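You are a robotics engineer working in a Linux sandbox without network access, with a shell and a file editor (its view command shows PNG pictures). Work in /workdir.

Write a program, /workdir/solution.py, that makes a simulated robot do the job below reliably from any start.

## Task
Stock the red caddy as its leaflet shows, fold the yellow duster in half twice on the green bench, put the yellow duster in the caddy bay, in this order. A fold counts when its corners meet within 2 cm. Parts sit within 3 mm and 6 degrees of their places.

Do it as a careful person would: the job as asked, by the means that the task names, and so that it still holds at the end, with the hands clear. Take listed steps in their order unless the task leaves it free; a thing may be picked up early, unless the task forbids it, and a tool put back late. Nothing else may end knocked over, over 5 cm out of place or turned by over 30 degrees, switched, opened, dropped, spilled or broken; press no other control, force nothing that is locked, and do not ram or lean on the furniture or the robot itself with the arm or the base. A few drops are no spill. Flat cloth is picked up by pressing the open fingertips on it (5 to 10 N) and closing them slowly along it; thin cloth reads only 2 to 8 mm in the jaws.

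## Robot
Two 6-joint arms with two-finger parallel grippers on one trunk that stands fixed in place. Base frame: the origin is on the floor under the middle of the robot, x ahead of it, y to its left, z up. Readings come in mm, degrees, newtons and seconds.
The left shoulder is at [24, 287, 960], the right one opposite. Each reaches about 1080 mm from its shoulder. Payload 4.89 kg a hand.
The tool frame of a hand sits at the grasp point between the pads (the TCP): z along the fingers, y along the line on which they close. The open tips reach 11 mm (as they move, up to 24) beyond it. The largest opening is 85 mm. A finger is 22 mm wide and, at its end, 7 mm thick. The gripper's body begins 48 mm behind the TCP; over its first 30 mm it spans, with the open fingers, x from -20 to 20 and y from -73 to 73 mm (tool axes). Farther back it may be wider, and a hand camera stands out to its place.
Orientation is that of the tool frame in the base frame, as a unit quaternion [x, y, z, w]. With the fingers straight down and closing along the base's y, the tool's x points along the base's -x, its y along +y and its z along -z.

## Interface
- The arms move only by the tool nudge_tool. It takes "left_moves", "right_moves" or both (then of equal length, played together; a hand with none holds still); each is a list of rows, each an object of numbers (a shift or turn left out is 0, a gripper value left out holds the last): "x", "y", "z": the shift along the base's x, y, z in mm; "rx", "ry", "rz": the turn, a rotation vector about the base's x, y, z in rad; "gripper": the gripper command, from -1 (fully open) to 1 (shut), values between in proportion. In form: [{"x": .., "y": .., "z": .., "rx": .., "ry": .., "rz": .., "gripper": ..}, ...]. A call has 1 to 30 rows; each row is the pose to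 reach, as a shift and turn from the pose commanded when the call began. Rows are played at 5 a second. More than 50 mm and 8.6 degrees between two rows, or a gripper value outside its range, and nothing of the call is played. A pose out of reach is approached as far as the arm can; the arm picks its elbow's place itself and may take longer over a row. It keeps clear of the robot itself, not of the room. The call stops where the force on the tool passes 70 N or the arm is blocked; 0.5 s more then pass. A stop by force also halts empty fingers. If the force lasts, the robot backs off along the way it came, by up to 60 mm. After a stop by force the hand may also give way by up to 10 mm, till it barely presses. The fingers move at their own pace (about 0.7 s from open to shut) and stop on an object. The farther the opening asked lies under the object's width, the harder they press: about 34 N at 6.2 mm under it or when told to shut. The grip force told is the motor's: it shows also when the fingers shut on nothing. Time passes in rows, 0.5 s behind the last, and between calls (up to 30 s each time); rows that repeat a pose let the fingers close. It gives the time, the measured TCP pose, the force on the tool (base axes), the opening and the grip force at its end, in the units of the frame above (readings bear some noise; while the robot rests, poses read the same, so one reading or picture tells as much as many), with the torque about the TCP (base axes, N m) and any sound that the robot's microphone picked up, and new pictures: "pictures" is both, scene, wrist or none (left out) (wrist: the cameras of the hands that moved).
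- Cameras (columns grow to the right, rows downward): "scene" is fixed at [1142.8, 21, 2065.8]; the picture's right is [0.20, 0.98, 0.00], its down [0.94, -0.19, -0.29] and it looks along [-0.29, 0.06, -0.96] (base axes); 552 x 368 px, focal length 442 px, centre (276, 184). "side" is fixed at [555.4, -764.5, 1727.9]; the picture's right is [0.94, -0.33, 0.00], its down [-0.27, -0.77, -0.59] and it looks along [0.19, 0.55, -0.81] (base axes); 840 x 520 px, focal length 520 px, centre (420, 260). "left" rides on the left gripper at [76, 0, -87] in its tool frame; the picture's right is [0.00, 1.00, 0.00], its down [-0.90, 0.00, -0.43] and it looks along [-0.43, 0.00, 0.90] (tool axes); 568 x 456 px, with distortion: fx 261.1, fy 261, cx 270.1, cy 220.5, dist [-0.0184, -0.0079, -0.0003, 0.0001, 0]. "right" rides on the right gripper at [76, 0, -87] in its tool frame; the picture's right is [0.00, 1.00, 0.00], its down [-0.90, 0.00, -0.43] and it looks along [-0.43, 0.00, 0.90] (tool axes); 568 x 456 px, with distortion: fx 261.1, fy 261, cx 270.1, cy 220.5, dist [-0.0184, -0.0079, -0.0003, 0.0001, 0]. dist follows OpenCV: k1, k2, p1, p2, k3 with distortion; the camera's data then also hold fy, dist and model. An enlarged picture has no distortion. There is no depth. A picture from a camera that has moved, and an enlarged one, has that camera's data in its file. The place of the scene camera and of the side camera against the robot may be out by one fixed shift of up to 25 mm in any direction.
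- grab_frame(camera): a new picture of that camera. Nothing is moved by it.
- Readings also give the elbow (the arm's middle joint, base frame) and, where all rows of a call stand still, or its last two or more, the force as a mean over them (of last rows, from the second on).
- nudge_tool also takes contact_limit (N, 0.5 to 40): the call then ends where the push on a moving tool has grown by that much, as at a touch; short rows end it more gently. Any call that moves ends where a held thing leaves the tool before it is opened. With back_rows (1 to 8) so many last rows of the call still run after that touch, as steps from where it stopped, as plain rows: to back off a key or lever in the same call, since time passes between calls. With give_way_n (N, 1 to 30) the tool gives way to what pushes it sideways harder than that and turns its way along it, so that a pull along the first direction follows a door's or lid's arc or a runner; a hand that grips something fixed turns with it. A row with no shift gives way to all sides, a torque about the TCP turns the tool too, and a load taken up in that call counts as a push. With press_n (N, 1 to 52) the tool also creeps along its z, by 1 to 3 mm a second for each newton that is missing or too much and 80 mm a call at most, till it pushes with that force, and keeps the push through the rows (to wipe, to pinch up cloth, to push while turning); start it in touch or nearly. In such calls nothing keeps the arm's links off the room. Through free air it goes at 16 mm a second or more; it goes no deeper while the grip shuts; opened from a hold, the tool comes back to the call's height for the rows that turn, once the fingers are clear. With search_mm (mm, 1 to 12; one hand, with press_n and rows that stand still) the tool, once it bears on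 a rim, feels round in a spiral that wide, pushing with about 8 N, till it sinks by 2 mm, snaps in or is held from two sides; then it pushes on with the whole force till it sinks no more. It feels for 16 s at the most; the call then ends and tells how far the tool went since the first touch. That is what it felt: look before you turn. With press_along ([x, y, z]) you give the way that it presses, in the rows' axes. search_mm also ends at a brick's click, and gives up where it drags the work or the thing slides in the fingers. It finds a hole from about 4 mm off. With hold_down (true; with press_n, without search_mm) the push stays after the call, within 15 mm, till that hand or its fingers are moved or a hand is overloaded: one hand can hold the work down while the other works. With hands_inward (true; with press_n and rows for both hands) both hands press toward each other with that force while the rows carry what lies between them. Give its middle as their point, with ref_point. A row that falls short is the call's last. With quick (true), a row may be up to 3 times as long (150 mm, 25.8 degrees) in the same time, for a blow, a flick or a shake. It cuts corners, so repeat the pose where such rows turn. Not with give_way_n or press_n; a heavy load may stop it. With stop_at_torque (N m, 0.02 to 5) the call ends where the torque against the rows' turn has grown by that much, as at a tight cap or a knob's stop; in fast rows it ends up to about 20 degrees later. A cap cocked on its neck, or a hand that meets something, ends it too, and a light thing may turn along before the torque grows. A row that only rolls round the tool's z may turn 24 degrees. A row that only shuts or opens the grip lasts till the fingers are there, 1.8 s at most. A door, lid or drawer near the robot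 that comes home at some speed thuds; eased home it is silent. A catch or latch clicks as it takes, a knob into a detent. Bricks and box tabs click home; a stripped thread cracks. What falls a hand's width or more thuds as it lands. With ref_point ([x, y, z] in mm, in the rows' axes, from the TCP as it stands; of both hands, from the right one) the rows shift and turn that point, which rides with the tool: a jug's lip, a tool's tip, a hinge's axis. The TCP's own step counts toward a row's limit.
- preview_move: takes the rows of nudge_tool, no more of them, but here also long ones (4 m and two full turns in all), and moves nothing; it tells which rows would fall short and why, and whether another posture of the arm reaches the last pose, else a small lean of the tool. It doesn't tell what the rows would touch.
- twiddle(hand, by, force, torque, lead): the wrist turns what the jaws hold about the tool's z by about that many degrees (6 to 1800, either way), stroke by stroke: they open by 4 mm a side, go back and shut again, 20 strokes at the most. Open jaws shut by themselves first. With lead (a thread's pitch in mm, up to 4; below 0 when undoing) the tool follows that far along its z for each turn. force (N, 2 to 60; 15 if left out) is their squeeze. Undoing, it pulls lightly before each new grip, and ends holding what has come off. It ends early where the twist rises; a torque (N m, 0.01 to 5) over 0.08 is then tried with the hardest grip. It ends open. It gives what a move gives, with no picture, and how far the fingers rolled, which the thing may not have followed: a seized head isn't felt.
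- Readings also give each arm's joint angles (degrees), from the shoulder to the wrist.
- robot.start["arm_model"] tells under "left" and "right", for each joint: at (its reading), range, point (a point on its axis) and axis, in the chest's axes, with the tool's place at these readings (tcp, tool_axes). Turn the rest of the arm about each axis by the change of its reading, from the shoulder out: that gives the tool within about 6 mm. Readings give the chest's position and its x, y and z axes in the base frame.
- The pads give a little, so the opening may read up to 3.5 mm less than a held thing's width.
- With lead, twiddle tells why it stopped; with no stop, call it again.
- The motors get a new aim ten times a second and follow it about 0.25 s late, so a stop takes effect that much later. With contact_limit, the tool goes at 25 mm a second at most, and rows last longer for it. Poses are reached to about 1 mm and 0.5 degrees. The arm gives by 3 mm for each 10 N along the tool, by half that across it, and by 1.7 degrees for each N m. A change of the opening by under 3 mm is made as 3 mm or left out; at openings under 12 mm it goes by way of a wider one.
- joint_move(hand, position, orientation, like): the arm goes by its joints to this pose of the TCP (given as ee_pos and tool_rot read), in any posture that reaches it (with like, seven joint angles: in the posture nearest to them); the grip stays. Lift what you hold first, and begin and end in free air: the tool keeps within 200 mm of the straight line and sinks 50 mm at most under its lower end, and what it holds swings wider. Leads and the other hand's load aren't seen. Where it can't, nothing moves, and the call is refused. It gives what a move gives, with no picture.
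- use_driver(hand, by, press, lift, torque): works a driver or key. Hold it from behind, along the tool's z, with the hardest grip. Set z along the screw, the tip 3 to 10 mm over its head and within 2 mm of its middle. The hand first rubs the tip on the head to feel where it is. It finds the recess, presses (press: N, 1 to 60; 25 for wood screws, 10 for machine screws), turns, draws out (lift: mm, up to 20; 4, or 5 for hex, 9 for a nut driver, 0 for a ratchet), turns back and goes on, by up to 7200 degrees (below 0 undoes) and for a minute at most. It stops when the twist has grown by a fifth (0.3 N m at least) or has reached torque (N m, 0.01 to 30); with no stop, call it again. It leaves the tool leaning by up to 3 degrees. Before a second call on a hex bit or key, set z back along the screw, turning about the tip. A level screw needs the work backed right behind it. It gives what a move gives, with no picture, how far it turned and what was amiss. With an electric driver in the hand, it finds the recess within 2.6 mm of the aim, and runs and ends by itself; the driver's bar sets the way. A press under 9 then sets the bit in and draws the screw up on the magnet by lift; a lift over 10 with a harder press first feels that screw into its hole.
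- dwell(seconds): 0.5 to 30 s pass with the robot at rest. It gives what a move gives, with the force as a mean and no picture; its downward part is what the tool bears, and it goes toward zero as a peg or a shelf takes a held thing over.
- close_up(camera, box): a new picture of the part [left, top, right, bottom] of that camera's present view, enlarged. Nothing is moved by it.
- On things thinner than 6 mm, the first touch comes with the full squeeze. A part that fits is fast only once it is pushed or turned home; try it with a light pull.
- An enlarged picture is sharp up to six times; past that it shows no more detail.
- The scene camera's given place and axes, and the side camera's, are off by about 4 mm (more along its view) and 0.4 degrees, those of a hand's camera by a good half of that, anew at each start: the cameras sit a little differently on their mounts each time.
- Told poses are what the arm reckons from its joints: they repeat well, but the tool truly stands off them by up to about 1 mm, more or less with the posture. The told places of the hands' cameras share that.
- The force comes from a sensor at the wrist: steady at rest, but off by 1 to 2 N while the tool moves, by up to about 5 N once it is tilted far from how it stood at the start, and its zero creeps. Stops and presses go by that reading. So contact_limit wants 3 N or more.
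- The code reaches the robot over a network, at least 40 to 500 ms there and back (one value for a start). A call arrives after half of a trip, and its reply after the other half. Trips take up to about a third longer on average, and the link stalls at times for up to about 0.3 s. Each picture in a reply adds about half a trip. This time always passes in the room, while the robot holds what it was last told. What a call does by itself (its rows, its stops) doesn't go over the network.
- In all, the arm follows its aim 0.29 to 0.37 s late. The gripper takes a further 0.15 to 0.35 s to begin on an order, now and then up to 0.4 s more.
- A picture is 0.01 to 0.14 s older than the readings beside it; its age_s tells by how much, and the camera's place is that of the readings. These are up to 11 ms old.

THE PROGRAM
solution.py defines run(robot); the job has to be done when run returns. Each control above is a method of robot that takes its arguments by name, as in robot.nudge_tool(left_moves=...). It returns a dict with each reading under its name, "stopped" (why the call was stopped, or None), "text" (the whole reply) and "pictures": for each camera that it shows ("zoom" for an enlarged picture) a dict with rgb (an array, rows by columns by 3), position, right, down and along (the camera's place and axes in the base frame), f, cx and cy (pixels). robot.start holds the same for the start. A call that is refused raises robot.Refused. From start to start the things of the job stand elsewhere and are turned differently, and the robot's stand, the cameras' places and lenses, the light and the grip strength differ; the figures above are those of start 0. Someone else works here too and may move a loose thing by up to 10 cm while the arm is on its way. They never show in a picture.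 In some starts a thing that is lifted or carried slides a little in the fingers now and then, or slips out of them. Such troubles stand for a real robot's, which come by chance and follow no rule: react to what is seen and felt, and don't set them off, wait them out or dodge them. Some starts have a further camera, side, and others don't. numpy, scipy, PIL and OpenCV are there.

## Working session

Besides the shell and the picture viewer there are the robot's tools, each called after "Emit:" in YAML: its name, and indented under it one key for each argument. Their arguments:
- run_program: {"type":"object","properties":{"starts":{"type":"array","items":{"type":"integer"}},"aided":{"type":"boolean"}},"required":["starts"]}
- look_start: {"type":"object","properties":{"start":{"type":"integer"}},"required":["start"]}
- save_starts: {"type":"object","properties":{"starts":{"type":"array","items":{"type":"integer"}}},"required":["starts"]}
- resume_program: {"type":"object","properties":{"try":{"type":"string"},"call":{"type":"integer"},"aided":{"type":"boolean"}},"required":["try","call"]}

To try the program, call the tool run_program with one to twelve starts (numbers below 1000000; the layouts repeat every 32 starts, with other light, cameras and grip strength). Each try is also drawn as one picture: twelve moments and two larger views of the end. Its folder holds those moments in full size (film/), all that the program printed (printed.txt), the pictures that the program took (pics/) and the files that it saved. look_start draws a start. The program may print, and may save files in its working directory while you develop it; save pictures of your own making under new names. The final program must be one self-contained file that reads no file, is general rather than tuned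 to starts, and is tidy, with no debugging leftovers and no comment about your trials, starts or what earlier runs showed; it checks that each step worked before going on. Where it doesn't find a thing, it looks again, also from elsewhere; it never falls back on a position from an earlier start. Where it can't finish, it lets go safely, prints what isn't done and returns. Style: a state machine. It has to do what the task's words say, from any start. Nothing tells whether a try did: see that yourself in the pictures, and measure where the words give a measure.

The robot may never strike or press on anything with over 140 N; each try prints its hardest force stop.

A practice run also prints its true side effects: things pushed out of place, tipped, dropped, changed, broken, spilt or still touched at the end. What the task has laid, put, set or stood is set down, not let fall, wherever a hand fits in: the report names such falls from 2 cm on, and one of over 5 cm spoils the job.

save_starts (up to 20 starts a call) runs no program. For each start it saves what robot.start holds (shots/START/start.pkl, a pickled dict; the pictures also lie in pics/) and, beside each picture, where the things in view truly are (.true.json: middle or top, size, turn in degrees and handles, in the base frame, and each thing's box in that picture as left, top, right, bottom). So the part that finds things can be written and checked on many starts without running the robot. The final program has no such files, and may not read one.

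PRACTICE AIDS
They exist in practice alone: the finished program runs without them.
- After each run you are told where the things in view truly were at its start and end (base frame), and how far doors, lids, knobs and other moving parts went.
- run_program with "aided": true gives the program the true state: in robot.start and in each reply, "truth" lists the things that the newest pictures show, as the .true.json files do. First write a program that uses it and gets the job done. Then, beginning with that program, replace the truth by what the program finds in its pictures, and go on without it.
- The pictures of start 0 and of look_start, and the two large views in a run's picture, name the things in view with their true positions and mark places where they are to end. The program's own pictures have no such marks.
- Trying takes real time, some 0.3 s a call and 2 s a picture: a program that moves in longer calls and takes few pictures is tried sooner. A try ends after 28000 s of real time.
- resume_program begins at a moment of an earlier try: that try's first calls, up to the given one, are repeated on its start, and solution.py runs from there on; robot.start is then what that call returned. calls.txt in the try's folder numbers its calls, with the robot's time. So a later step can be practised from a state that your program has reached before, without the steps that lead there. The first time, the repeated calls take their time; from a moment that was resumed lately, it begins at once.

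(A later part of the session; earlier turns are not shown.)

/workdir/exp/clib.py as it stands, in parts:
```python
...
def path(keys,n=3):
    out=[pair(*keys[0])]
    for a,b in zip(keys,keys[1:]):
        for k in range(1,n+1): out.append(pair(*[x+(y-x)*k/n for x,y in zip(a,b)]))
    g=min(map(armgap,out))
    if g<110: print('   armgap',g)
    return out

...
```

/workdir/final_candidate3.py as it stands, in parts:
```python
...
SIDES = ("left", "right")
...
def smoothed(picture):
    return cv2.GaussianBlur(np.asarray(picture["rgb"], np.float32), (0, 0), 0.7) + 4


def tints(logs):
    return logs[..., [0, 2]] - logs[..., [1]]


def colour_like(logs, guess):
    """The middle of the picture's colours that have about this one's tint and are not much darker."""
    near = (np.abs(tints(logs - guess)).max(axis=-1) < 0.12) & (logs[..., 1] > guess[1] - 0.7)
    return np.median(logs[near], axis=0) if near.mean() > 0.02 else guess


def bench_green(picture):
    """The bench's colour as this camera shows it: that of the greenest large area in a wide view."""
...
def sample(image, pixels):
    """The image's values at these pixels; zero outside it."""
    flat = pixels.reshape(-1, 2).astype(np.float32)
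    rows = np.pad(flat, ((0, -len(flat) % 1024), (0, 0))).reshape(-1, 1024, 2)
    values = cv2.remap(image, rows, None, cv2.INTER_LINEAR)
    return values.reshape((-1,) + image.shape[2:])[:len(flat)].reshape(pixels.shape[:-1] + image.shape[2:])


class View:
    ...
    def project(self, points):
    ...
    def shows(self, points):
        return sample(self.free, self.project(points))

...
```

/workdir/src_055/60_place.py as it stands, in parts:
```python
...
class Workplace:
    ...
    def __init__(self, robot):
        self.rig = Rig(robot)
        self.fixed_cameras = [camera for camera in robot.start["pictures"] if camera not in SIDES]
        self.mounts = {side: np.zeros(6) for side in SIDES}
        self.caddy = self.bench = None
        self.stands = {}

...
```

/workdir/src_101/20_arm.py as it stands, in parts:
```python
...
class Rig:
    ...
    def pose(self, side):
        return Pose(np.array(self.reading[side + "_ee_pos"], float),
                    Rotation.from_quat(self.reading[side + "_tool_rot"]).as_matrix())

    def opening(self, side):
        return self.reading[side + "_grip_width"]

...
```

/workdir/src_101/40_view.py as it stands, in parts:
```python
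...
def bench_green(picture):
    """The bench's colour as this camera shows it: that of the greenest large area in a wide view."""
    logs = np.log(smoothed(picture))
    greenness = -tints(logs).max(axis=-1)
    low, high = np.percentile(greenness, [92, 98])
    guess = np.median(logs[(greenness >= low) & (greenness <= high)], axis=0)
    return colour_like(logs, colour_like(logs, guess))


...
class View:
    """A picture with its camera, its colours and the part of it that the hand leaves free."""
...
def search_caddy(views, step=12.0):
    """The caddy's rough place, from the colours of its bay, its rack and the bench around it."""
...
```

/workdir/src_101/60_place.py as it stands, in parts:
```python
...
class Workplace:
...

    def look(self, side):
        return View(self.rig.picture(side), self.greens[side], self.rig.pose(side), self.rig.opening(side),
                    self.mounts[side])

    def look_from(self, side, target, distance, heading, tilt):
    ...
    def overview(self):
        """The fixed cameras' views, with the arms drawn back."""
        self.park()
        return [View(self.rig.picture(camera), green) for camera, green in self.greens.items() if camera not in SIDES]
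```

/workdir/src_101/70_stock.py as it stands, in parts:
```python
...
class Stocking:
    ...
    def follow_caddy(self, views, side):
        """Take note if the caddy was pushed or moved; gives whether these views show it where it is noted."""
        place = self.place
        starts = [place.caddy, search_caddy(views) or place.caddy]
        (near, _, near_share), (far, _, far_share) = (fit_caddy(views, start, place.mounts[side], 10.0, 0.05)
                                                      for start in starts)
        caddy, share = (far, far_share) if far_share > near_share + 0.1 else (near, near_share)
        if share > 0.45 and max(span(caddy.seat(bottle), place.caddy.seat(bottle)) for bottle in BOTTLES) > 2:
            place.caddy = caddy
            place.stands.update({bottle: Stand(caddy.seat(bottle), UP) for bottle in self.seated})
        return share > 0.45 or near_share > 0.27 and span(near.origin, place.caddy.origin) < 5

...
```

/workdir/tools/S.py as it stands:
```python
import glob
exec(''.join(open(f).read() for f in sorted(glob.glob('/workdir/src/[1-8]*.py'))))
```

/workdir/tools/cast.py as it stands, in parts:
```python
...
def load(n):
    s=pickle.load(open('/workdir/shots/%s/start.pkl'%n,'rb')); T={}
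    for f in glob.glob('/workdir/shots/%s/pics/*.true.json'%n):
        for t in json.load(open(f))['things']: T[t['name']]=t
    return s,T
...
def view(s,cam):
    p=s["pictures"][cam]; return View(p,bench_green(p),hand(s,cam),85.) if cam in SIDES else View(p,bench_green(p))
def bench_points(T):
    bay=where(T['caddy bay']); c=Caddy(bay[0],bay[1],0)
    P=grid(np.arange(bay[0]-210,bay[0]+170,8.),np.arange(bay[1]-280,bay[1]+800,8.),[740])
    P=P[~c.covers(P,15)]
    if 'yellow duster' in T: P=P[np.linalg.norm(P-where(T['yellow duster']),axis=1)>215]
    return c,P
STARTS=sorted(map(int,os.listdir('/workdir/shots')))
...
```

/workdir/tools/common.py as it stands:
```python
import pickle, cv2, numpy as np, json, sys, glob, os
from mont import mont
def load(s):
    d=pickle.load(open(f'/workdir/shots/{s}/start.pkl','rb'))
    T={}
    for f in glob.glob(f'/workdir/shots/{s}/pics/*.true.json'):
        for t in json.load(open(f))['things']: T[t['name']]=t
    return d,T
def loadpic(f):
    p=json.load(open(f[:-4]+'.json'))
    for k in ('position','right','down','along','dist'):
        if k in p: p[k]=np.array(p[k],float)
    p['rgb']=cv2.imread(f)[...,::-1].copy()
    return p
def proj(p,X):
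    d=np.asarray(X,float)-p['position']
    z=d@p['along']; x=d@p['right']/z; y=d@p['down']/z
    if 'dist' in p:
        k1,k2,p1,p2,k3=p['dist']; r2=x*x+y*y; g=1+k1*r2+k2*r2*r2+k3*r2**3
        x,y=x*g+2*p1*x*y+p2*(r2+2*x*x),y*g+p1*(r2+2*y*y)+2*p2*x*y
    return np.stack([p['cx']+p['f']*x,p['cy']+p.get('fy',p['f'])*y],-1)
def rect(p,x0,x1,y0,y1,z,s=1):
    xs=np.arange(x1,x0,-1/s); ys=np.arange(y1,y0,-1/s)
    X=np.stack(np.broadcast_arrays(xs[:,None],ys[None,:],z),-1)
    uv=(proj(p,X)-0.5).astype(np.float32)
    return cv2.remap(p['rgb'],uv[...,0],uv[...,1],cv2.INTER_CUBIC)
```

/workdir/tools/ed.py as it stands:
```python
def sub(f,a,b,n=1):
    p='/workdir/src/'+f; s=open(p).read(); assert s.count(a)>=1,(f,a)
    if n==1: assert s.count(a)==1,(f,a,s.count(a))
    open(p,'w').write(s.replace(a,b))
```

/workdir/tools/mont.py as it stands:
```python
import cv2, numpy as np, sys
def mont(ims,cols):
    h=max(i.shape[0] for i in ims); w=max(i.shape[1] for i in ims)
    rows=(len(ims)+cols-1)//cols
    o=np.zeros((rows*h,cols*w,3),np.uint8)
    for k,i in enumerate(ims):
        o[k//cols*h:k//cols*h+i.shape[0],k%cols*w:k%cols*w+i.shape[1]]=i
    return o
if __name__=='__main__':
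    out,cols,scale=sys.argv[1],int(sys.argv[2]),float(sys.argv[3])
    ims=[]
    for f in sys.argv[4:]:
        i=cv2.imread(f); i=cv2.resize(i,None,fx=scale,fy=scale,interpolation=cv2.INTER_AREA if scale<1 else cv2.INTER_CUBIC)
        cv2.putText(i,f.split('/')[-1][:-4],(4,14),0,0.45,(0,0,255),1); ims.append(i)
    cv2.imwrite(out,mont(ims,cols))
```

View /tmp/d1.png

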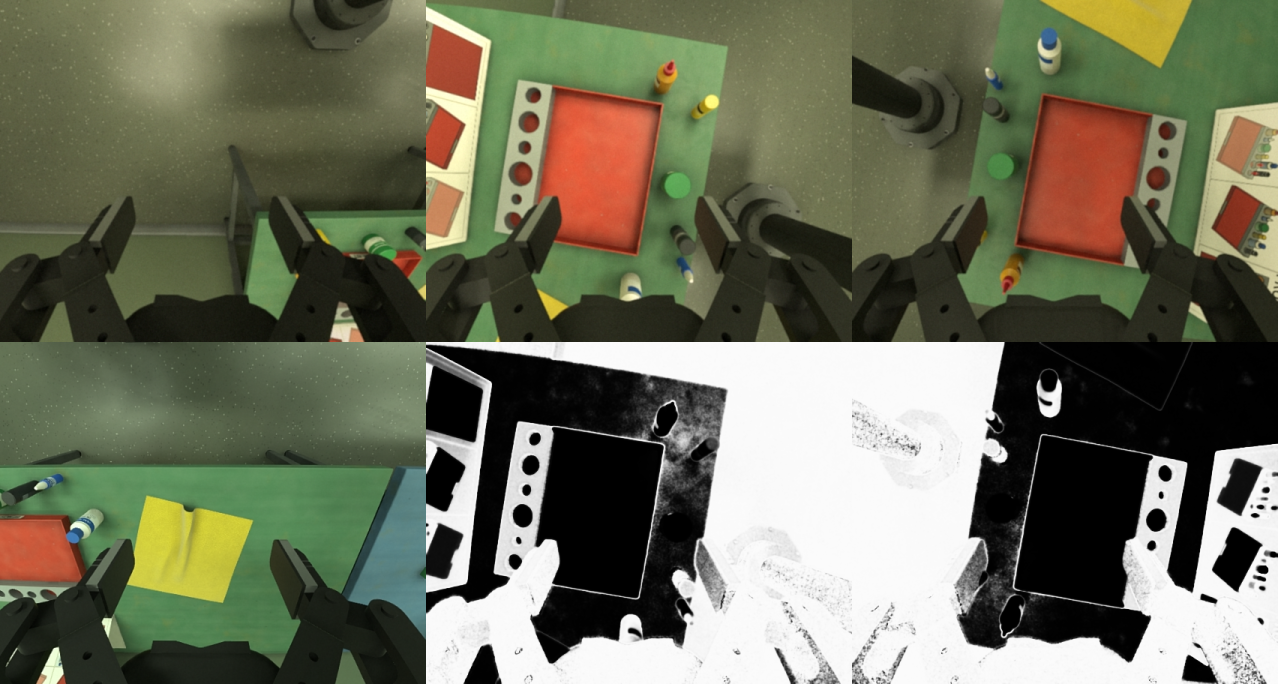

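```bash
cd /workdir && grep -n "greens\|\.look(\|overview()\|def picture" -r src; nproc; cat > /tmp/d2.py <<'E'
import sys; sys.path.insert(0,'/workdir/tools')
from S import *
from common import loadpic
import os
from multiprocessing import Pool
np.set_printoptions(precision=2,suppress=True,linewidth=200)
cv2.setNumThreads(1)
def one(D):
    out=[]
    for cam in ('left','right','scene','side'):
        fs=sorted(f for f in glob.glob(D+'/pics/*_%s.png'%cam))
        if len(fs)<2: continue
        old=bench_green(loadpic(fs[0])); new=bench_green(loadpic(fs[1]))
        l=np.log(smoothed(loadpic(fs[1]))); share=((np.abs(tints(l-new)).max(-1)<0.12)&(l[...,1]>new[1]-.7)).mean()
        l=np.log(smoothed(loadpic(fs[0]))); share0=((np.abs(tints(l-new)).max(-1)<0.12)&(l[...,1]>new[1]-.7)).mean()
        dt,db=[],[]
        for f in fs[1:]:
            l=np.log(smoothed(loadpic(f)))[::2,::2]
            a,b=colour_like(l,old),colour_like(l,new)
            dt.append(np.abs(tints(a-b)).max()); db.append(abs((a-b)[1]))
        out.append((os.path.basename(D),cam,share0,share,np.abs(tints(old-new)).max(),(new-old)[1],max(dt),max(db),os.path.basename(fs[1+int(np.argmax(db))])))
    return out
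if __name__=='__main__':
    R=sum(Pool(4).map(one,sorted(glob.glob('/workdir/runs/10[123]_*'))),[])
    for cam in ('left','right','scene','side'):
        A=np.array([r[2:8] for r in R if r[1]==cam]); print(cam,len(A),'rows: share at start, share in first look, tint diff, light diff, max tint diff per picture, max light diff'); print(np.percentile(A,[0,10,50,90,100],axis=0).T)
    for r in sorted(R,key=lambda r:-r[6])[:8]: print(r[:2],np.array(r[2:8]),r[8])
    for r in sorted(R,key=lambda r:-r[7])[:8]: print(r[:2],np.array(r[2:8]),r[8])
E
time python3 /tmp/d2.py
```

```text
src/70_stock.py:127:        caddy = search_caddy(place.overview())
src/70_stock.py:131:                caddy = search_caddy([place.look("right")])
src/70_stock.py:171:            seen = self.follow(bottle, place.look(plan.side))
src/70_stock.py:184:        seen = self.follow(bottle, place.look(plan.side)) if upright(stand) else stand
src/70_stock.py:230:        views = [place.look(plan.side)]
src/60_place.py:15:        self.greens = {camera: bench_green(picture) for camera, picture in robot.start["pictures"].items()}
src/60_place.py:45:        return View(self.rig.picture(side), self.greens[side], self.rig.pose(side), self.rig.opening(side),
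src/60_place.py:50:        return self.look(side)
src/60_place.py:55:        return [View(self.rig.picture(camera), green) for camera, green in self.greens.items() if camera not in SIDES]
src/75_fold.py:68:        found = find_corner(self.place.look(side), guess, unit(direction), radius)
src/75_fold.py:147:        points, _ = yellow_outline(self.place.overview(), caddy.to_base([0, 300, 0]), 600.0, 4.0)
src/75_fold.py:174:            seen = find_corner(self.place.look(side), corners[side], unit(outward[side] - ahead), 45.0)
src/20_arm.py:174:    def picture(self, camera):
2
left 31 rows: share at start, share in first look, tint diff, light diff, max tint diff per picture, max light diff
[[ 0.17  0.2   0.23  0.31  0.33]
 [ 0.21  0.22  0.25  0.28  0.29]
 [ 0.02  0.02  0.03  0.05  0.05]
 [-0.15 -0.1  -0.04  0.03  0.08]
 [ 0.    0.    0.    0.    0.01]
 [ 0.    0.    0.    0.    0.01]]
right 32 rows: share at start, share in first look, tint diff, light diff, max tint diff per picture, max light diff
[[ 0.05  0.13  0.16  0.22  0.29]
 [ 0.2   0.21  0.23  0.25  0.26]
 [ 0.    0.    0.01  0.03  0.26]
 [-0.15 -0.11 -0.05  0.07  0.39]
 [ 0.    0.    0.    0.01  0.29]
 [ 0.    0.    0.01  0.02  0.24]]
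scene 32 rows: share at start, share in first look, tint diff, light diff, max tint diff per picture, max light diff
[[0.1  0.12 0.2  0.26 0.29]
 [0.1  0.12 0.21 0.26 0.3 ]
 [0.   0.   0.   0.01 0.01]
 [0.02 0.03 0.05 0.08 0.1 ]
 [0.   0.   0.   0.   0.  ]
 [0.   0.   0.   0.   0.  ]]
side 32 rows: share at start, share in first look, tint diff, light diff, max tint diff per picture, max light diff
[[ 0.07  0.11  0.14  0.21  0.22]
 [ 0.08  0.11  0.15  0.2   0.22]
 [ 0.    0.    0.    0.01  0.01]
 [-0.    0.02  0.04  0.06  0.08]
 [ 0.    0.    0.    0.    0.  ]
 [ 0.    0.    0.    0.    0.  ]]
('103_start3069', 'right') [0.05 0.24 0.26 0.39 0.29 0.24] 036_right.png
('101_start3041', 'right') [0.22 0.22 0.01 0.14 0.02 0.03] 064_right.png
('103_start3070', 'right') [ 0.13  0.21  0.02 -0.15  0.01  0.06] 140_right.png
('103_start3066', 'left') [ 0.22  0.21  0.04 -0.03  0.01  0.01] 019_left.png
('103_start3066', 'right') [ 0.13  0.21  0.02 -0.06  0.01  0.02] 132_right.png
('102_start3052', 'right') [ 0.16  0.22  0.01 -0.12  0.01  0.02] 052_right.png
('101_start3046', 'right') [ 0.14  0.23  0.02 -0.05  0.01  0.01] 112_right.png
('102_start3055', 'right') [ 0.19  0.21  0.02 -0.06  0.    0.  ] 028_right.png
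('103_start3069', 'right') [0.05 0.24 0.26 0.39 0.29 0.24] 036_right.png
('103_start3070', 'right') [ 0.13  0.21  0.02 -0.15  0.01  0.06] 140_right.png
('101_start3041', 'right') [0.22 0.22 0.01 0.14 0.02 0.03] 064_right.png
('101_start3048', 'right') [ 0.14  0.24  0.01 -0.07  0.    0.02] 074_right.png
('101_start3051', 'right') [ 0.17  0.22  0.02 -0.13  0.    0.02] 190_right.png
('102_start3052', 'right') [ 0.16  0.22  0.01 -0.12  0.01  0.02] 052_right.png
('103_start3066', 'right') [ 0.13  0.21  0.02 -0.06  0.01  0.02] 132_right.png
('102_start3058', 'right') [ 0.14  0.2   0.02 -0.09  0.    0.01] 231_right.png
real	0m20.792s
user	0m37.873s
sys	0m1.601s
```

```bash
cd /workdir && ls shots | wc -l; cat > /tmp/d3.py <<'E'
import sys; sys.path.insert(0,'/workdir/tools')
from cast import *
from multiprocessing import Pool
cv2.setNumThreads(1)
def bg(picture,lo,hi):
    logs = np.log(smoothed(picture))
    greenness = -tints(logs).max(axis=-1)
    low, high = np.percentile(greenness, [lo, hi])
    guess = np.median(logs[(greenness >= low) & (greenness <= high)], axis=0)
    return colour_like(logs, colour_like(logs, guess))
def one(n):
    s,T=load(n); c,P=bench_points(T); out=[]
    for cam in s['pictures']:
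        p=s['pictures'][cam]; v=view(s,cam); ok=v.shows(P)>0.9
        if ok.sum()<30: out.append((n,cam,0,np.nan,np.nan,np.nan)); continue
        L=np.log(sample(v.rgb,v.project(P[ok]))); gr=-tints(L).max(-1); m=np.median(L[gr>=np.median(gr)],axis=0)
        l=np.log(v.rgb); share=((np.abs(tints(l-m)).max(-1)<0.12)&(l[...,1]>m[1]-.7)).mean()
        out.append((n,cam,share,*[np.abs(tints(bg(p,*w)-m)).max() for w in ((92,98),(96,99),(97,99))]))
    return out
if __name__=='__main__':
    R=sum(Pool(2).map(one,STARTS),[])
    for cam in ('left','right','scene','side'):
        A=np.array([r[2:] for r in R if r[1]==cam]); print(cam,len(A)); print(np.round(np.nanpercentile(A,[0,1,5,50,95,99,100],axis=0).T,3))
    for r in sorted(R,key=lambda r:r[2])[:10]: print(r[:2],np.array(r[2:]))
E
time python3 /tmp/d3.py
```

```text
122
left 122
[[0.15 0.15 0.18 0.24 0.37 0.42 0.46]
 [0.01 0.01 0.01 0.02 0.03 0.03 0.03]
 [0.01 0.01 0.01 0.02 0.03 0.03 0.03]
 [0.01 0.01 0.01 0.02 0.03 0.03 0.03]]
right 122
[[0.11 0.12 0.13 0.16 0.25 0.28 0.3 ]
 [0.01 0.01 0.01 0.03 0.04 0.05 0.05]
 [0.01 0.01 0.01 0.03 0.04 0.05 0.05]
 [0.01 0.01 0.01 0.03 0.04 0.05 0.05]]
scene 122
[[0.08 0.08 0.09 0.21 0.27 0.28 0.28]
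 [0.   0.   0.01 0.01 0.02 0.03 0.03]
 [0.   0.   0.01 0.01 0.02 0.03 0.03]
 [0.   0.   0.01 0.01 0.02 0.03 0.03]]
side 122
[[0.04 0.05 0.07 0.15 0.24 0.25 0.25]
 [0.   0.   0.   0.01 0.02 0.18 0.23]
 [0.   0.   0.   0.01 0.02 0.02 0.02]
 [0.   0.   0.   0.01 0.02 0.02 0.02]]
(1038, 'side') [0.04 0.23 0.   0.  ]
(1071, 'side') [0.05 0.23 0.01 0.01]
(18, 'side') [0.07 0.   0.   0.  ]
(13, 'side') [0.07 0.   0.   0.  ]
(1058, 'side') [0.07 0.   0.   0.  ]
(1054, 'side') [0.07 0.01 0.01 0.01]
(1016, 'side') [0.07 0.01 0.01 0.01]
(1, 'side') [0.08 0.01 0.01 0.01]
(1047, 'scene') [0.08 0.01 0.01 0.01]
(1084, 'side') [0.08 0.01 0.01 0.01]
real	0m36.706s
user	1m5.166s
sys	0m4.020s
```

```bash
cd /workdir && cp -r src src_103 && python3 - <<'E'
import sys; sys.path.insert(0,'tools')
from ed import sub
sub('src/40_view.py','np.percentile(greenness, [92, 98])','np.percentile(greenness, [96, 99])')
sub('src/60_place.py','''        self.greens = {camera: bench_green(picture) for camera, picture in robot.start["pictures"].items()}
''','''        self.fixed_cameras = [camera for camera in robot.start["pictures"] if camera not in SIDES]
        self.greens = {}
''')
sub('src/60_place.py','''    def look(self, side):
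        return View(self.rig.picture(side), self.greens[side], self.rig.pose(side), self.rig.opening(side),
                    self.mounts[side])
''','''    def picture(self, camera):
        """A new picture and that camera's bench green, which its first, wide view of the bench sets."""
        picture = self.rig.picture(camera)
        if camera not in self.greens:
            self.greens[camera] = bench_green(picture)
        return picture, self.greens[camera]

    def look(self, side):
        return View(*self.picture(side), self.rig.pose(side), self.rig.opening(side), self.mounts[side])
''')
sub('src/60_place.py','''        return [View(self.rig.picture(camera), green) for camera, green in self.greens.items() if camera not in SIDES]
''','''        return [View(*self.picture(camera)) for camera in self.fixed_cameras]
''')
sub('src/70_stock.py','''        place = self.place
        caddy = search_caddy(place.overview())
''','''        place = self.place
        place.greens.clear()
        caddy = search_caddy(place.overview())
''')
E
diff -r src_103 src; sed -n 140,166p src/75_fold.py; sed -n 1,40p src/50_cloth.py; sed -n 170,180p src/20_arm.py
cat > /tmp/d4.py <<'E'
import sys; sys.path.insert(0,'/workdir/tools')
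from S import *
from common import loadpic
import os
from multiprocessing import Pool
np.set_printoptions(precision=2,suppress=True,linewidth=200)
cv2.setNumThreads(1)
def bg(picture,lo,hi):
    logs = np.log(smoothed(picture))
    greenness = -tints(logs).max(axis=-1)
    low, high = np.percentile(greenness, [lo, hi])
    guess = np.median(logs[(greenness >= low) & (greenness <= high)], axis=0)
    return colour_like(logs, colour_like(logs, guess))
def one(D):
    out=[]
    for cam in ('left','right'):
        fs=sorted(f for f in glob.glob(D+'/pics/*_%s.png'%cam))
        if len(fs)<2 or not fs[0].endswith('000_%s.png'%cam) or int(os.path.basename(fs[1])[:3])>25: continue
        old=bg(loadpic(fs[0]),92,98); p=loadpic(fs[1]); new=bench_green(p)
        l=np.log(smoothed(p)); share=((np.abs(tints(l-new)).max(-1)<0.12)&(l[...,1]>new[1]-.7)).mean()
        greener=(-tints(l-new).max(-1)>0.12).mean()
        out.append((os.path.basename(D),cam,share,100*greener,np.abs(tints(old-new)).max(),(new-old)[1]))
    return out
if __name__=='__main__':
    Ds=[d for d in sorted(glob.glob('/workdir/runs/*')) if int(os.path.basename(d)[:3])>=66]
    R=sum(Pool(2).map(one,Ds),[])
    for cam in ('left','right'):
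        A=np.array([r[2:] for r in R if r[1]==cam]); print(cam,len(A),'share, % greener than the bench, tint diff, light diff'); print(np.percentile(A,[0,10,50,90,100],axis=0).T)
    for r in sorted(R,key=lambda r:-r[4])[:5]: print(r[:2],np.array(r[2:]))
E
time python3 /tmp/d4.py
```

```text
            return State.PINCH_CORNERS
        return State.PAT_CORNER if self.ruffled else State.ALIGN

    # ---- states

    def search_duster(self):
        caddy = self.place.caddy
        points, _ = yellow_outline(self.place.overview(), caddy.to_base([0, 300, 0]), 600.0, 4.0)
        targets = [points.mean(axis=0)] if len(points) > 60 else []
        for target in targets + list(caddy.to_base([[0, 400, 0], [0, 650, 0], [0, 150, 0]])):
            self.look_at_sheet(target, 420.0)
            if self.sheet:
                return self.next_state()
        raise Setback("the duster is not to be seen")

    def measure_duster(self):
        self.look_at_sheet(self.last_place, 420.0 - 50 * self.folds)
        if not self.sheet:
            raise Setback("the duster is not where it was left")
        return self.next_state()

    def pinch_corners(self):
        sheet, rig = self.sheet, self.rig
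        ahead = level(sheet.far_left + sheet.far_right - sheet.near_left - sheet.near_right)
        outward = {"left": left_of(ahead), "right": -left_of(ahead)}
        corners = {"left": sheet.near_left, "right": sheet.near_right}
        hems = {"left": level(sheet.far_left - sheet.near_left), "right": level(sheet.far_right - sheet.near_right)}


# ---------------------------------------------------------------- seeing and holding the duster

DUSTER_SIZE, FOLDED_SIZE = 296.0, 146.0
CLOTH_HEIGHT = 3.0

# A hem held by both hands: its middle on the bench, the heading square to it, the fingertips'
# height, and their lean (below zero they point along the heading).
Hem = namedtuple("Hem", "middle heading height lean")


def yellow_outline(views, centre, radius, step, height=CLOTH_HEIGHT):
    """The outline of the largest yellow patch around a place, and which of its points are in view."""
    offsets = np.arange(-radius, radius + 0.1, step)
    points = grid(centre[0] + offsets, centre[1] + offsets, [BENCH_Z + height]).reshape(len(offsets), -1, 3)
    patch = cv2.morphologyEx(np.uint8(mean_colour(views, "yellow", points) > 0.4), cv2.MORPH_OPEN, np.ones((2, 2)))
    outlines = cv2.findContours(patch, cv2.RETR_EXTERNAL, cv2.CHAIN_APPROX_NONE)[0]
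    if not outlines:
        return np.zeros((0, 3)), np.zeros(0, bool)
    columns, rows = max(outlines, key=cv2.contourArea)[:, 0].T
    shown = ndimage.minimum_filter(sum(view.shows(points) for view in views), 7, mode="constant") > 0.9
    return points[rows, columns], shown[rows, columns]


def outermost(outline_points, direction):
    reach = outline_points @ direction
    return above(outline_points[reach > reach.max() - 1.0].mean(axis=0), 0.0)


def find_corner(view, guess, direction, radius):
    """The duster's corner near the guess that points in this direction, or None."""
    points, shown = yellow_outline([view], guess, radius, 1.0)
    if len(points) < 100 or not shown[(points @ direction).argmax()]:
        return None
    return outermost(points, direction)


class Sheet:
    """The duster as seen from above: its corners, its sides and how often it looks folded."""

    def push_down(self, side):
        return self.reading[side + "_force"][2]

    def picture(self, camera):
        reply = self.robot.grab_frame(camera=camera)
        self.reading = {**self.reading, **reply}
        return reply["pictures"][camera]

    def play(self, steps, **options):
        """Play rows of (pose, opening) for each side; gives the reason of a stop, or None."""
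left 131 share, % greener than the bench, tint diff, light diff
[[ 0.21  0.23  0.25  0.27  0.29]
 [ 0.11  0.29  0.44  0.85  1.02]
 [ 0.01  0.02  0.03  0.05  0.06]
 [-0.15 -0.11 -0.03  0.05  0.12]]
right 132 share, % greener than the bench, tint diff, light diff
[[ 0.18  0.21  0.23  0.25  0.27]
 [ 0.04  0.17  0.43  0.52  0.59]
 [ 0.    0.01  0.01  0.03  0.26]
 [-0.24 -0.12 -0.03  0.09  0.39]]
('103_start3069', 'right') [0.24 0.39 0.26 0.39]
('073_start155', 'left') [0.27 0.43 0.06 0.04]
('085_start3002', 'left') [0.21 0.87 0.06 0.05]
('072_start143', 'left') [ 0.23  0.42  0.05 -0.07]
('087_start3023', 'left') [ 0.23  0.42  0.05 -0.04]Traceback (most recent call last):
  File "<stdin>", line 3, in <module>
  File "/workdir/tools/ed.py", line 2, in sub
    p='/workdir/src/'+f; s=open(p).read(); assert s.count(a)>=1,(f,a)
                           ~~~~^^^
FileNotFoundError: [Errno 2] No such file or directory: '/workdir/src/src/40_view.py'

real	0m9.694s
user	0m15.176s
sys	0m1.668s
```

```bash
cd /workdir && python3 - <<'E'
import sys; sys.path.insert(0,'tools')
from ed import sub
sub('40_view.py','np.percentile(greenness, [92, 98])','np.percentile(greenness, [96, 99])')
sub('60_place.py','''        self.greens = {camera: bench_green(picture) for camera, picture in robot.start["pictures"].items()}
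''','''        self.fixed_cameras = [camera for camera in robot.start["pictures"] if camera not in SIDES]
        self.greens = {}
''')
sub('60_place.py','''    def look(self, side):
        return View(self.rig.picture(side), self.greens[side], self.rig.pose(side), self.rig.opening(side),
                    self.mounts[side])
''','''    def picture(self, camera):
        """A new picture and that camera's bench green, which its first, wide view of the bench sets."""
        picture = self.rig.picture(camera)
        if camera not in self.greens:
            self.greens[camera] = bench_green(picture)
        return picture, self.greens[camera]

    def look(self, side):
        return View(*self.picture(side), self.rig.pose(side), self.rig.opening(side), self.mounts[side])
''')
sub('60_place.py','''        return [View(self.rig.picture(camera), green) for camera, green in self.greens.items() if camera not in SIDES]
''','''        return [View(*self.picture(camera)) for camera in self.fixed_cameras]
''')
sub('70_stock.py','''        place = self.place
        caddy = search_caddy(place.overview())
''','''        place = self.place
        place.greens.clear()
        caddy = search_caddy(place.overview())
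''')
E
diff -r src_103 src; python3 /tmp/d4.py; ./mk; md5sum solution.py; python3 -m pyflakes solution.py 2>&1 | head; awk 'length>120' solution.py | wc -l
```

```text
diff -r src_103/40_view.py src/40_view.py
34c34
<     low, high = np.percentile(greenness, [92, 98])
---
>     low, high = np.percentile(greenness, [96, 99])
diff -r src_103/60_place.py src/60_place.py
15c15,16
<         self.greens = {camera: bench_green(picture) for camera, picture in robot.start["pictures"].items()}
---
>         self.fixed_cameras = [camera for camera in robot.start["pictures"] if camera not in SIDES]
>         self.greens = {}
43a45,51
>     def picture(self, camera):
>         """A new picture and that camera's bench green, which its first, wide view of the bench sets."""
>         picture = self.rig.picture(camera)
>         if camera not in self.greens:
>             self.greens[camera] = bench_green(picture)
>         return picture, self.greens[camera]
> 
45,46c53
<         return View(self.rig.picture(side), self.greens[side], self.rig.pose(side), self.rig.opening(side),
<                     self.mounts[side])
---
>         return View(*self.picture(side), self.rig.pose(side), self.rig.opening(side), self.mounts[side])
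55c62
<         return [View(self.rig.picture(camera), green) for camera, green in self.greens.items() if camera not in SIDES]
---
>         return [View(*self.picture(camera)) for camera in self.fixed_cameras]
diff -r src_103/70_stock.py src/70_stock.py
126a127
>         place.greens.clear()
left 131 share, % greener than the bench, tint diff, light diff
[[ 0.21  0.23  0.25  0.27  0.29]
 [ 0.11  0.29  0.44  0.85  1.02]
 [ 0.01  0.02  0.03  0.05  0.06]
 [-0.15 -0.1  -0.03  0.05  0.12]]
right 132 share, % greener than the bench, tint diff, light diff
[[ 0.18  0.21  0.23  0.25  0.27]
 [ 0.04  0.17  0.43  0.52  0.59]
 [ 0.    0.01  0.01  0.03  0.26]
 [-0.24 -0.12 -0.03  0.09  0.39]]
('103_start3069', 'right') [0.24 0.39 0.26 0.39]
('073_start155', 'left') [0.27 0.43 0.06 0.04]
('085_start3002', 'left') [0.21 0.87 0.06 0.05]
('072_start143', 'left') [ 0.23  0.42  0.05 -0.07]
('102_start3057', 'left') [0.29 0.38 0.05 0.08]
1dcb3f0a5ae9ea2c6b6edb3b6f46409f  solution.py
python3.13: No module named pyflakes
0
```

Emit:
run_program:
  starts: [3069,1038,1071]
  aided: false

```text
start 3069: the program ran to its end; ended at 632 s after 252 calls; force stops 0; side effects: none; picture: runs/104_start3069/film.png
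truly, at the start (base frame, mm): oil dropper middle [769.0, -382.0, 791.0], turned 23.0 degrees; thread locker middle [670.0, -32.0, 775.0], turned -161.0 degrees; grease pot middle [717.0, -191.0, 767.0], turned -85.0 degrees; sealant stick middle [689.0, -341.0, 777.0], turned 48.0 degrees; leak tester middle [766.0, 28.0, 787.0], turned -100.0 degrees; graphite puffer middle [689.0, -92.0, 778.0], turned 52.0 degrees; yellow duster middle [886.0, 245.0, 742.0], its own corners [[776.0, 411.0, 741.0], [712.0, 160.0, 741.0], [990.0, 65.0, 741.0], [1065.0, 350.0, 741.0]], 94% lying open; green bench top [996.0, 110.0, 740.0], turned -90.0 degrees; caddy bay top [874.0, -190.0, 744.0], turned -90.0 degrees
truly, at the end (base frame, mm): oil dropper middle [1016.0, -66.0, 795.0], turned -111.0 degrees; thread locker middle [1014.0, -111.0, 779.0], turned 44.0 degrees; grease pot middle [1015.0, -160.0, 771.0], turned -149.0 degrees; sealant stick middle [1014.0, -213.0, 781.0], turned -55.0 degrees; leak tester middle [1016.0, -262.0, 791.0], turned -86.0 degrees; graphite puffer middle [1015.0, -314.0, 782.0], turned -75.0 degrees; yellow duster middle [862.0, -192.0, 748.0], its own corners [[788.0, -125.0, 747.0], [793.0, -117.0, 749.0], [792.0, -122.0, 752.0], [789.0, -125.0, 745.0]], 27% lying open; green bench top [996.0, 110.0, 740.0], turned -90.0 degrees; caddy bay top [874.0, -190.0, 744.0], turned -90.0 degrees
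CARRY: stopped in row 8 (right hand): the held thing left the tool; the commanded pose is now the measured one
CARRY: stopped in row 24 (right hand): the held thing left the tool; the commanded pose is now the measured one
The job is done.

start 1038: the program ran to its end; ended at 503 s after 199 calls; force stops 0; side effects: none; picture: runs/104_start1038/film.png
truly, at the start (base frame, mm): oil dropper middle [674.0, -344.0, 791.0], turned 83.0 degrees; thread locker middle [741.0, -106.0, 775.0], turned 18.0 degrees; grease pot middle [651.0, -148.0, 767.0], turned -54.0 degrees; sealant stick middle [650.0, -474.0, 777.0], turned 10.0 degrees; leak tester middle [644.0, -62.0, 787.0], turned 3.0 degrees; graphite puffer middle [658.0, -237.0, 778.0], turned -10.0 degrees; yellow duster middle [802.0, 143.0, 742.0], its own corners [[636.0, 252.0, 741.0], [675.0, -4.0, 741.0], [968.0, 18.0, 741.0], [926.0, 311.0, 741.0]], 94% lying open; green bench top [946.0, 10.0, 740.0], turned -90.0 degrees; caddy bay top [824.0, -290.0, 744.0], turned -90.0 degrees; red caddy middle [856.0, -290.0, 753.0], turned -90.0 degrees
truly, at the end (base frame, mm): oil dropper middle [965.0, -166.0, 795.0], turned -101.0 degrees; thread locker middle [964.0, -211.0, 779.0], turned -78.0 degrees; grease pot middle [964.0, -261.0, 771.0], turned -134.0 degrees; sealant stick middle [965.0, -311.0, 781.0], turned 146.0 degrees; leak tester middle [964.0, -362.0, 791.0], turned -141.0 degrees; graphite puffer middle [964.0, -416.0, 782.0], turned -121.0 degrees; yellow duster middle [813.0, -248.0, 748.0], its own corners [[745.0, -178.0, 746.0], [744.0, -174.0, 751.0], [742.0, -178.0, 753.0], [744.0, -179.0, 745.0]], 27% lying open; green bench top [946.0, 10.0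, 740.0], turned -90.0 degrees; caddy bay top [824.0, -290.0, 744.0], turned -90.0 degrees
The job is done.

start 1071: the program ran to its end; ended at 548 s after 205 calls; force stops 0; side effects: none; picture: runs/104_start1071/film.png
truly, at the start (base frame, mm): oil dropper middle [788.0, -295.0, 791.0], turned -60.0 degrees; thread locker middle [680.0, -20.0, 775.0], turned 92.0 degrees; grease pot middle [658.0, -105.0, 767.0], turned -87.0 degrees; sealant stick middle [648.0, -222.0, 777.0], turned 81.0 degrees; leak tester middle [798.0, 153.0, 787.0], turned -89.0 degrees; graphite puffer middle [658.0, -291.0, 778.0], turned 92.0 degrees; yellow duster middle [818.0, 354.0, 742.0], its own corners [[657.0, 470.0, 741.0], [685.0, 213.0, 741.0], [979.0, 221.0, 741.0], [949.0, 516.0, 741.0]], 93% lying open; green bench top [946.0, 210.0, 740.0], turned -90.0 degrees; caddy bay top [823.0, -90.0, 744.0], turned -90.0 degrees
truly, at the end (base frame, mm): oil dropper middle [964.0, 34.0, 795.0], turned 156.0 degrees; thread locker middle [965.0, -11.0, 779.0], turned -12.0 degrees; grease pot middle [964.0, -61.0, 771.0], turned 129.0 degrees; sealant stick middle [964.0, -113.0, 781.0], turned -24.0 degrees; leak tester middle [965.0, -162.0, 791.0], turned -81.0 degrees; graphite puffer middle [965.0, -215.0, 782.0], turned -12.0 degrees; yellow duster middle [810.0, -91.0, 748.0], its own corners [[733.0, -25.0, 747.0], [741.0, -18.0, 750.0], [741.0, -22.0, 752.0], [733.0, -25.0, 745.0]], 28% lying open; green bench top [946.0, 210.0, 740.0], turned -90.0 degrees; caddy bay top [823.0, -90.0, 744.0], turned -90.0 degrees
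The job is done.
```

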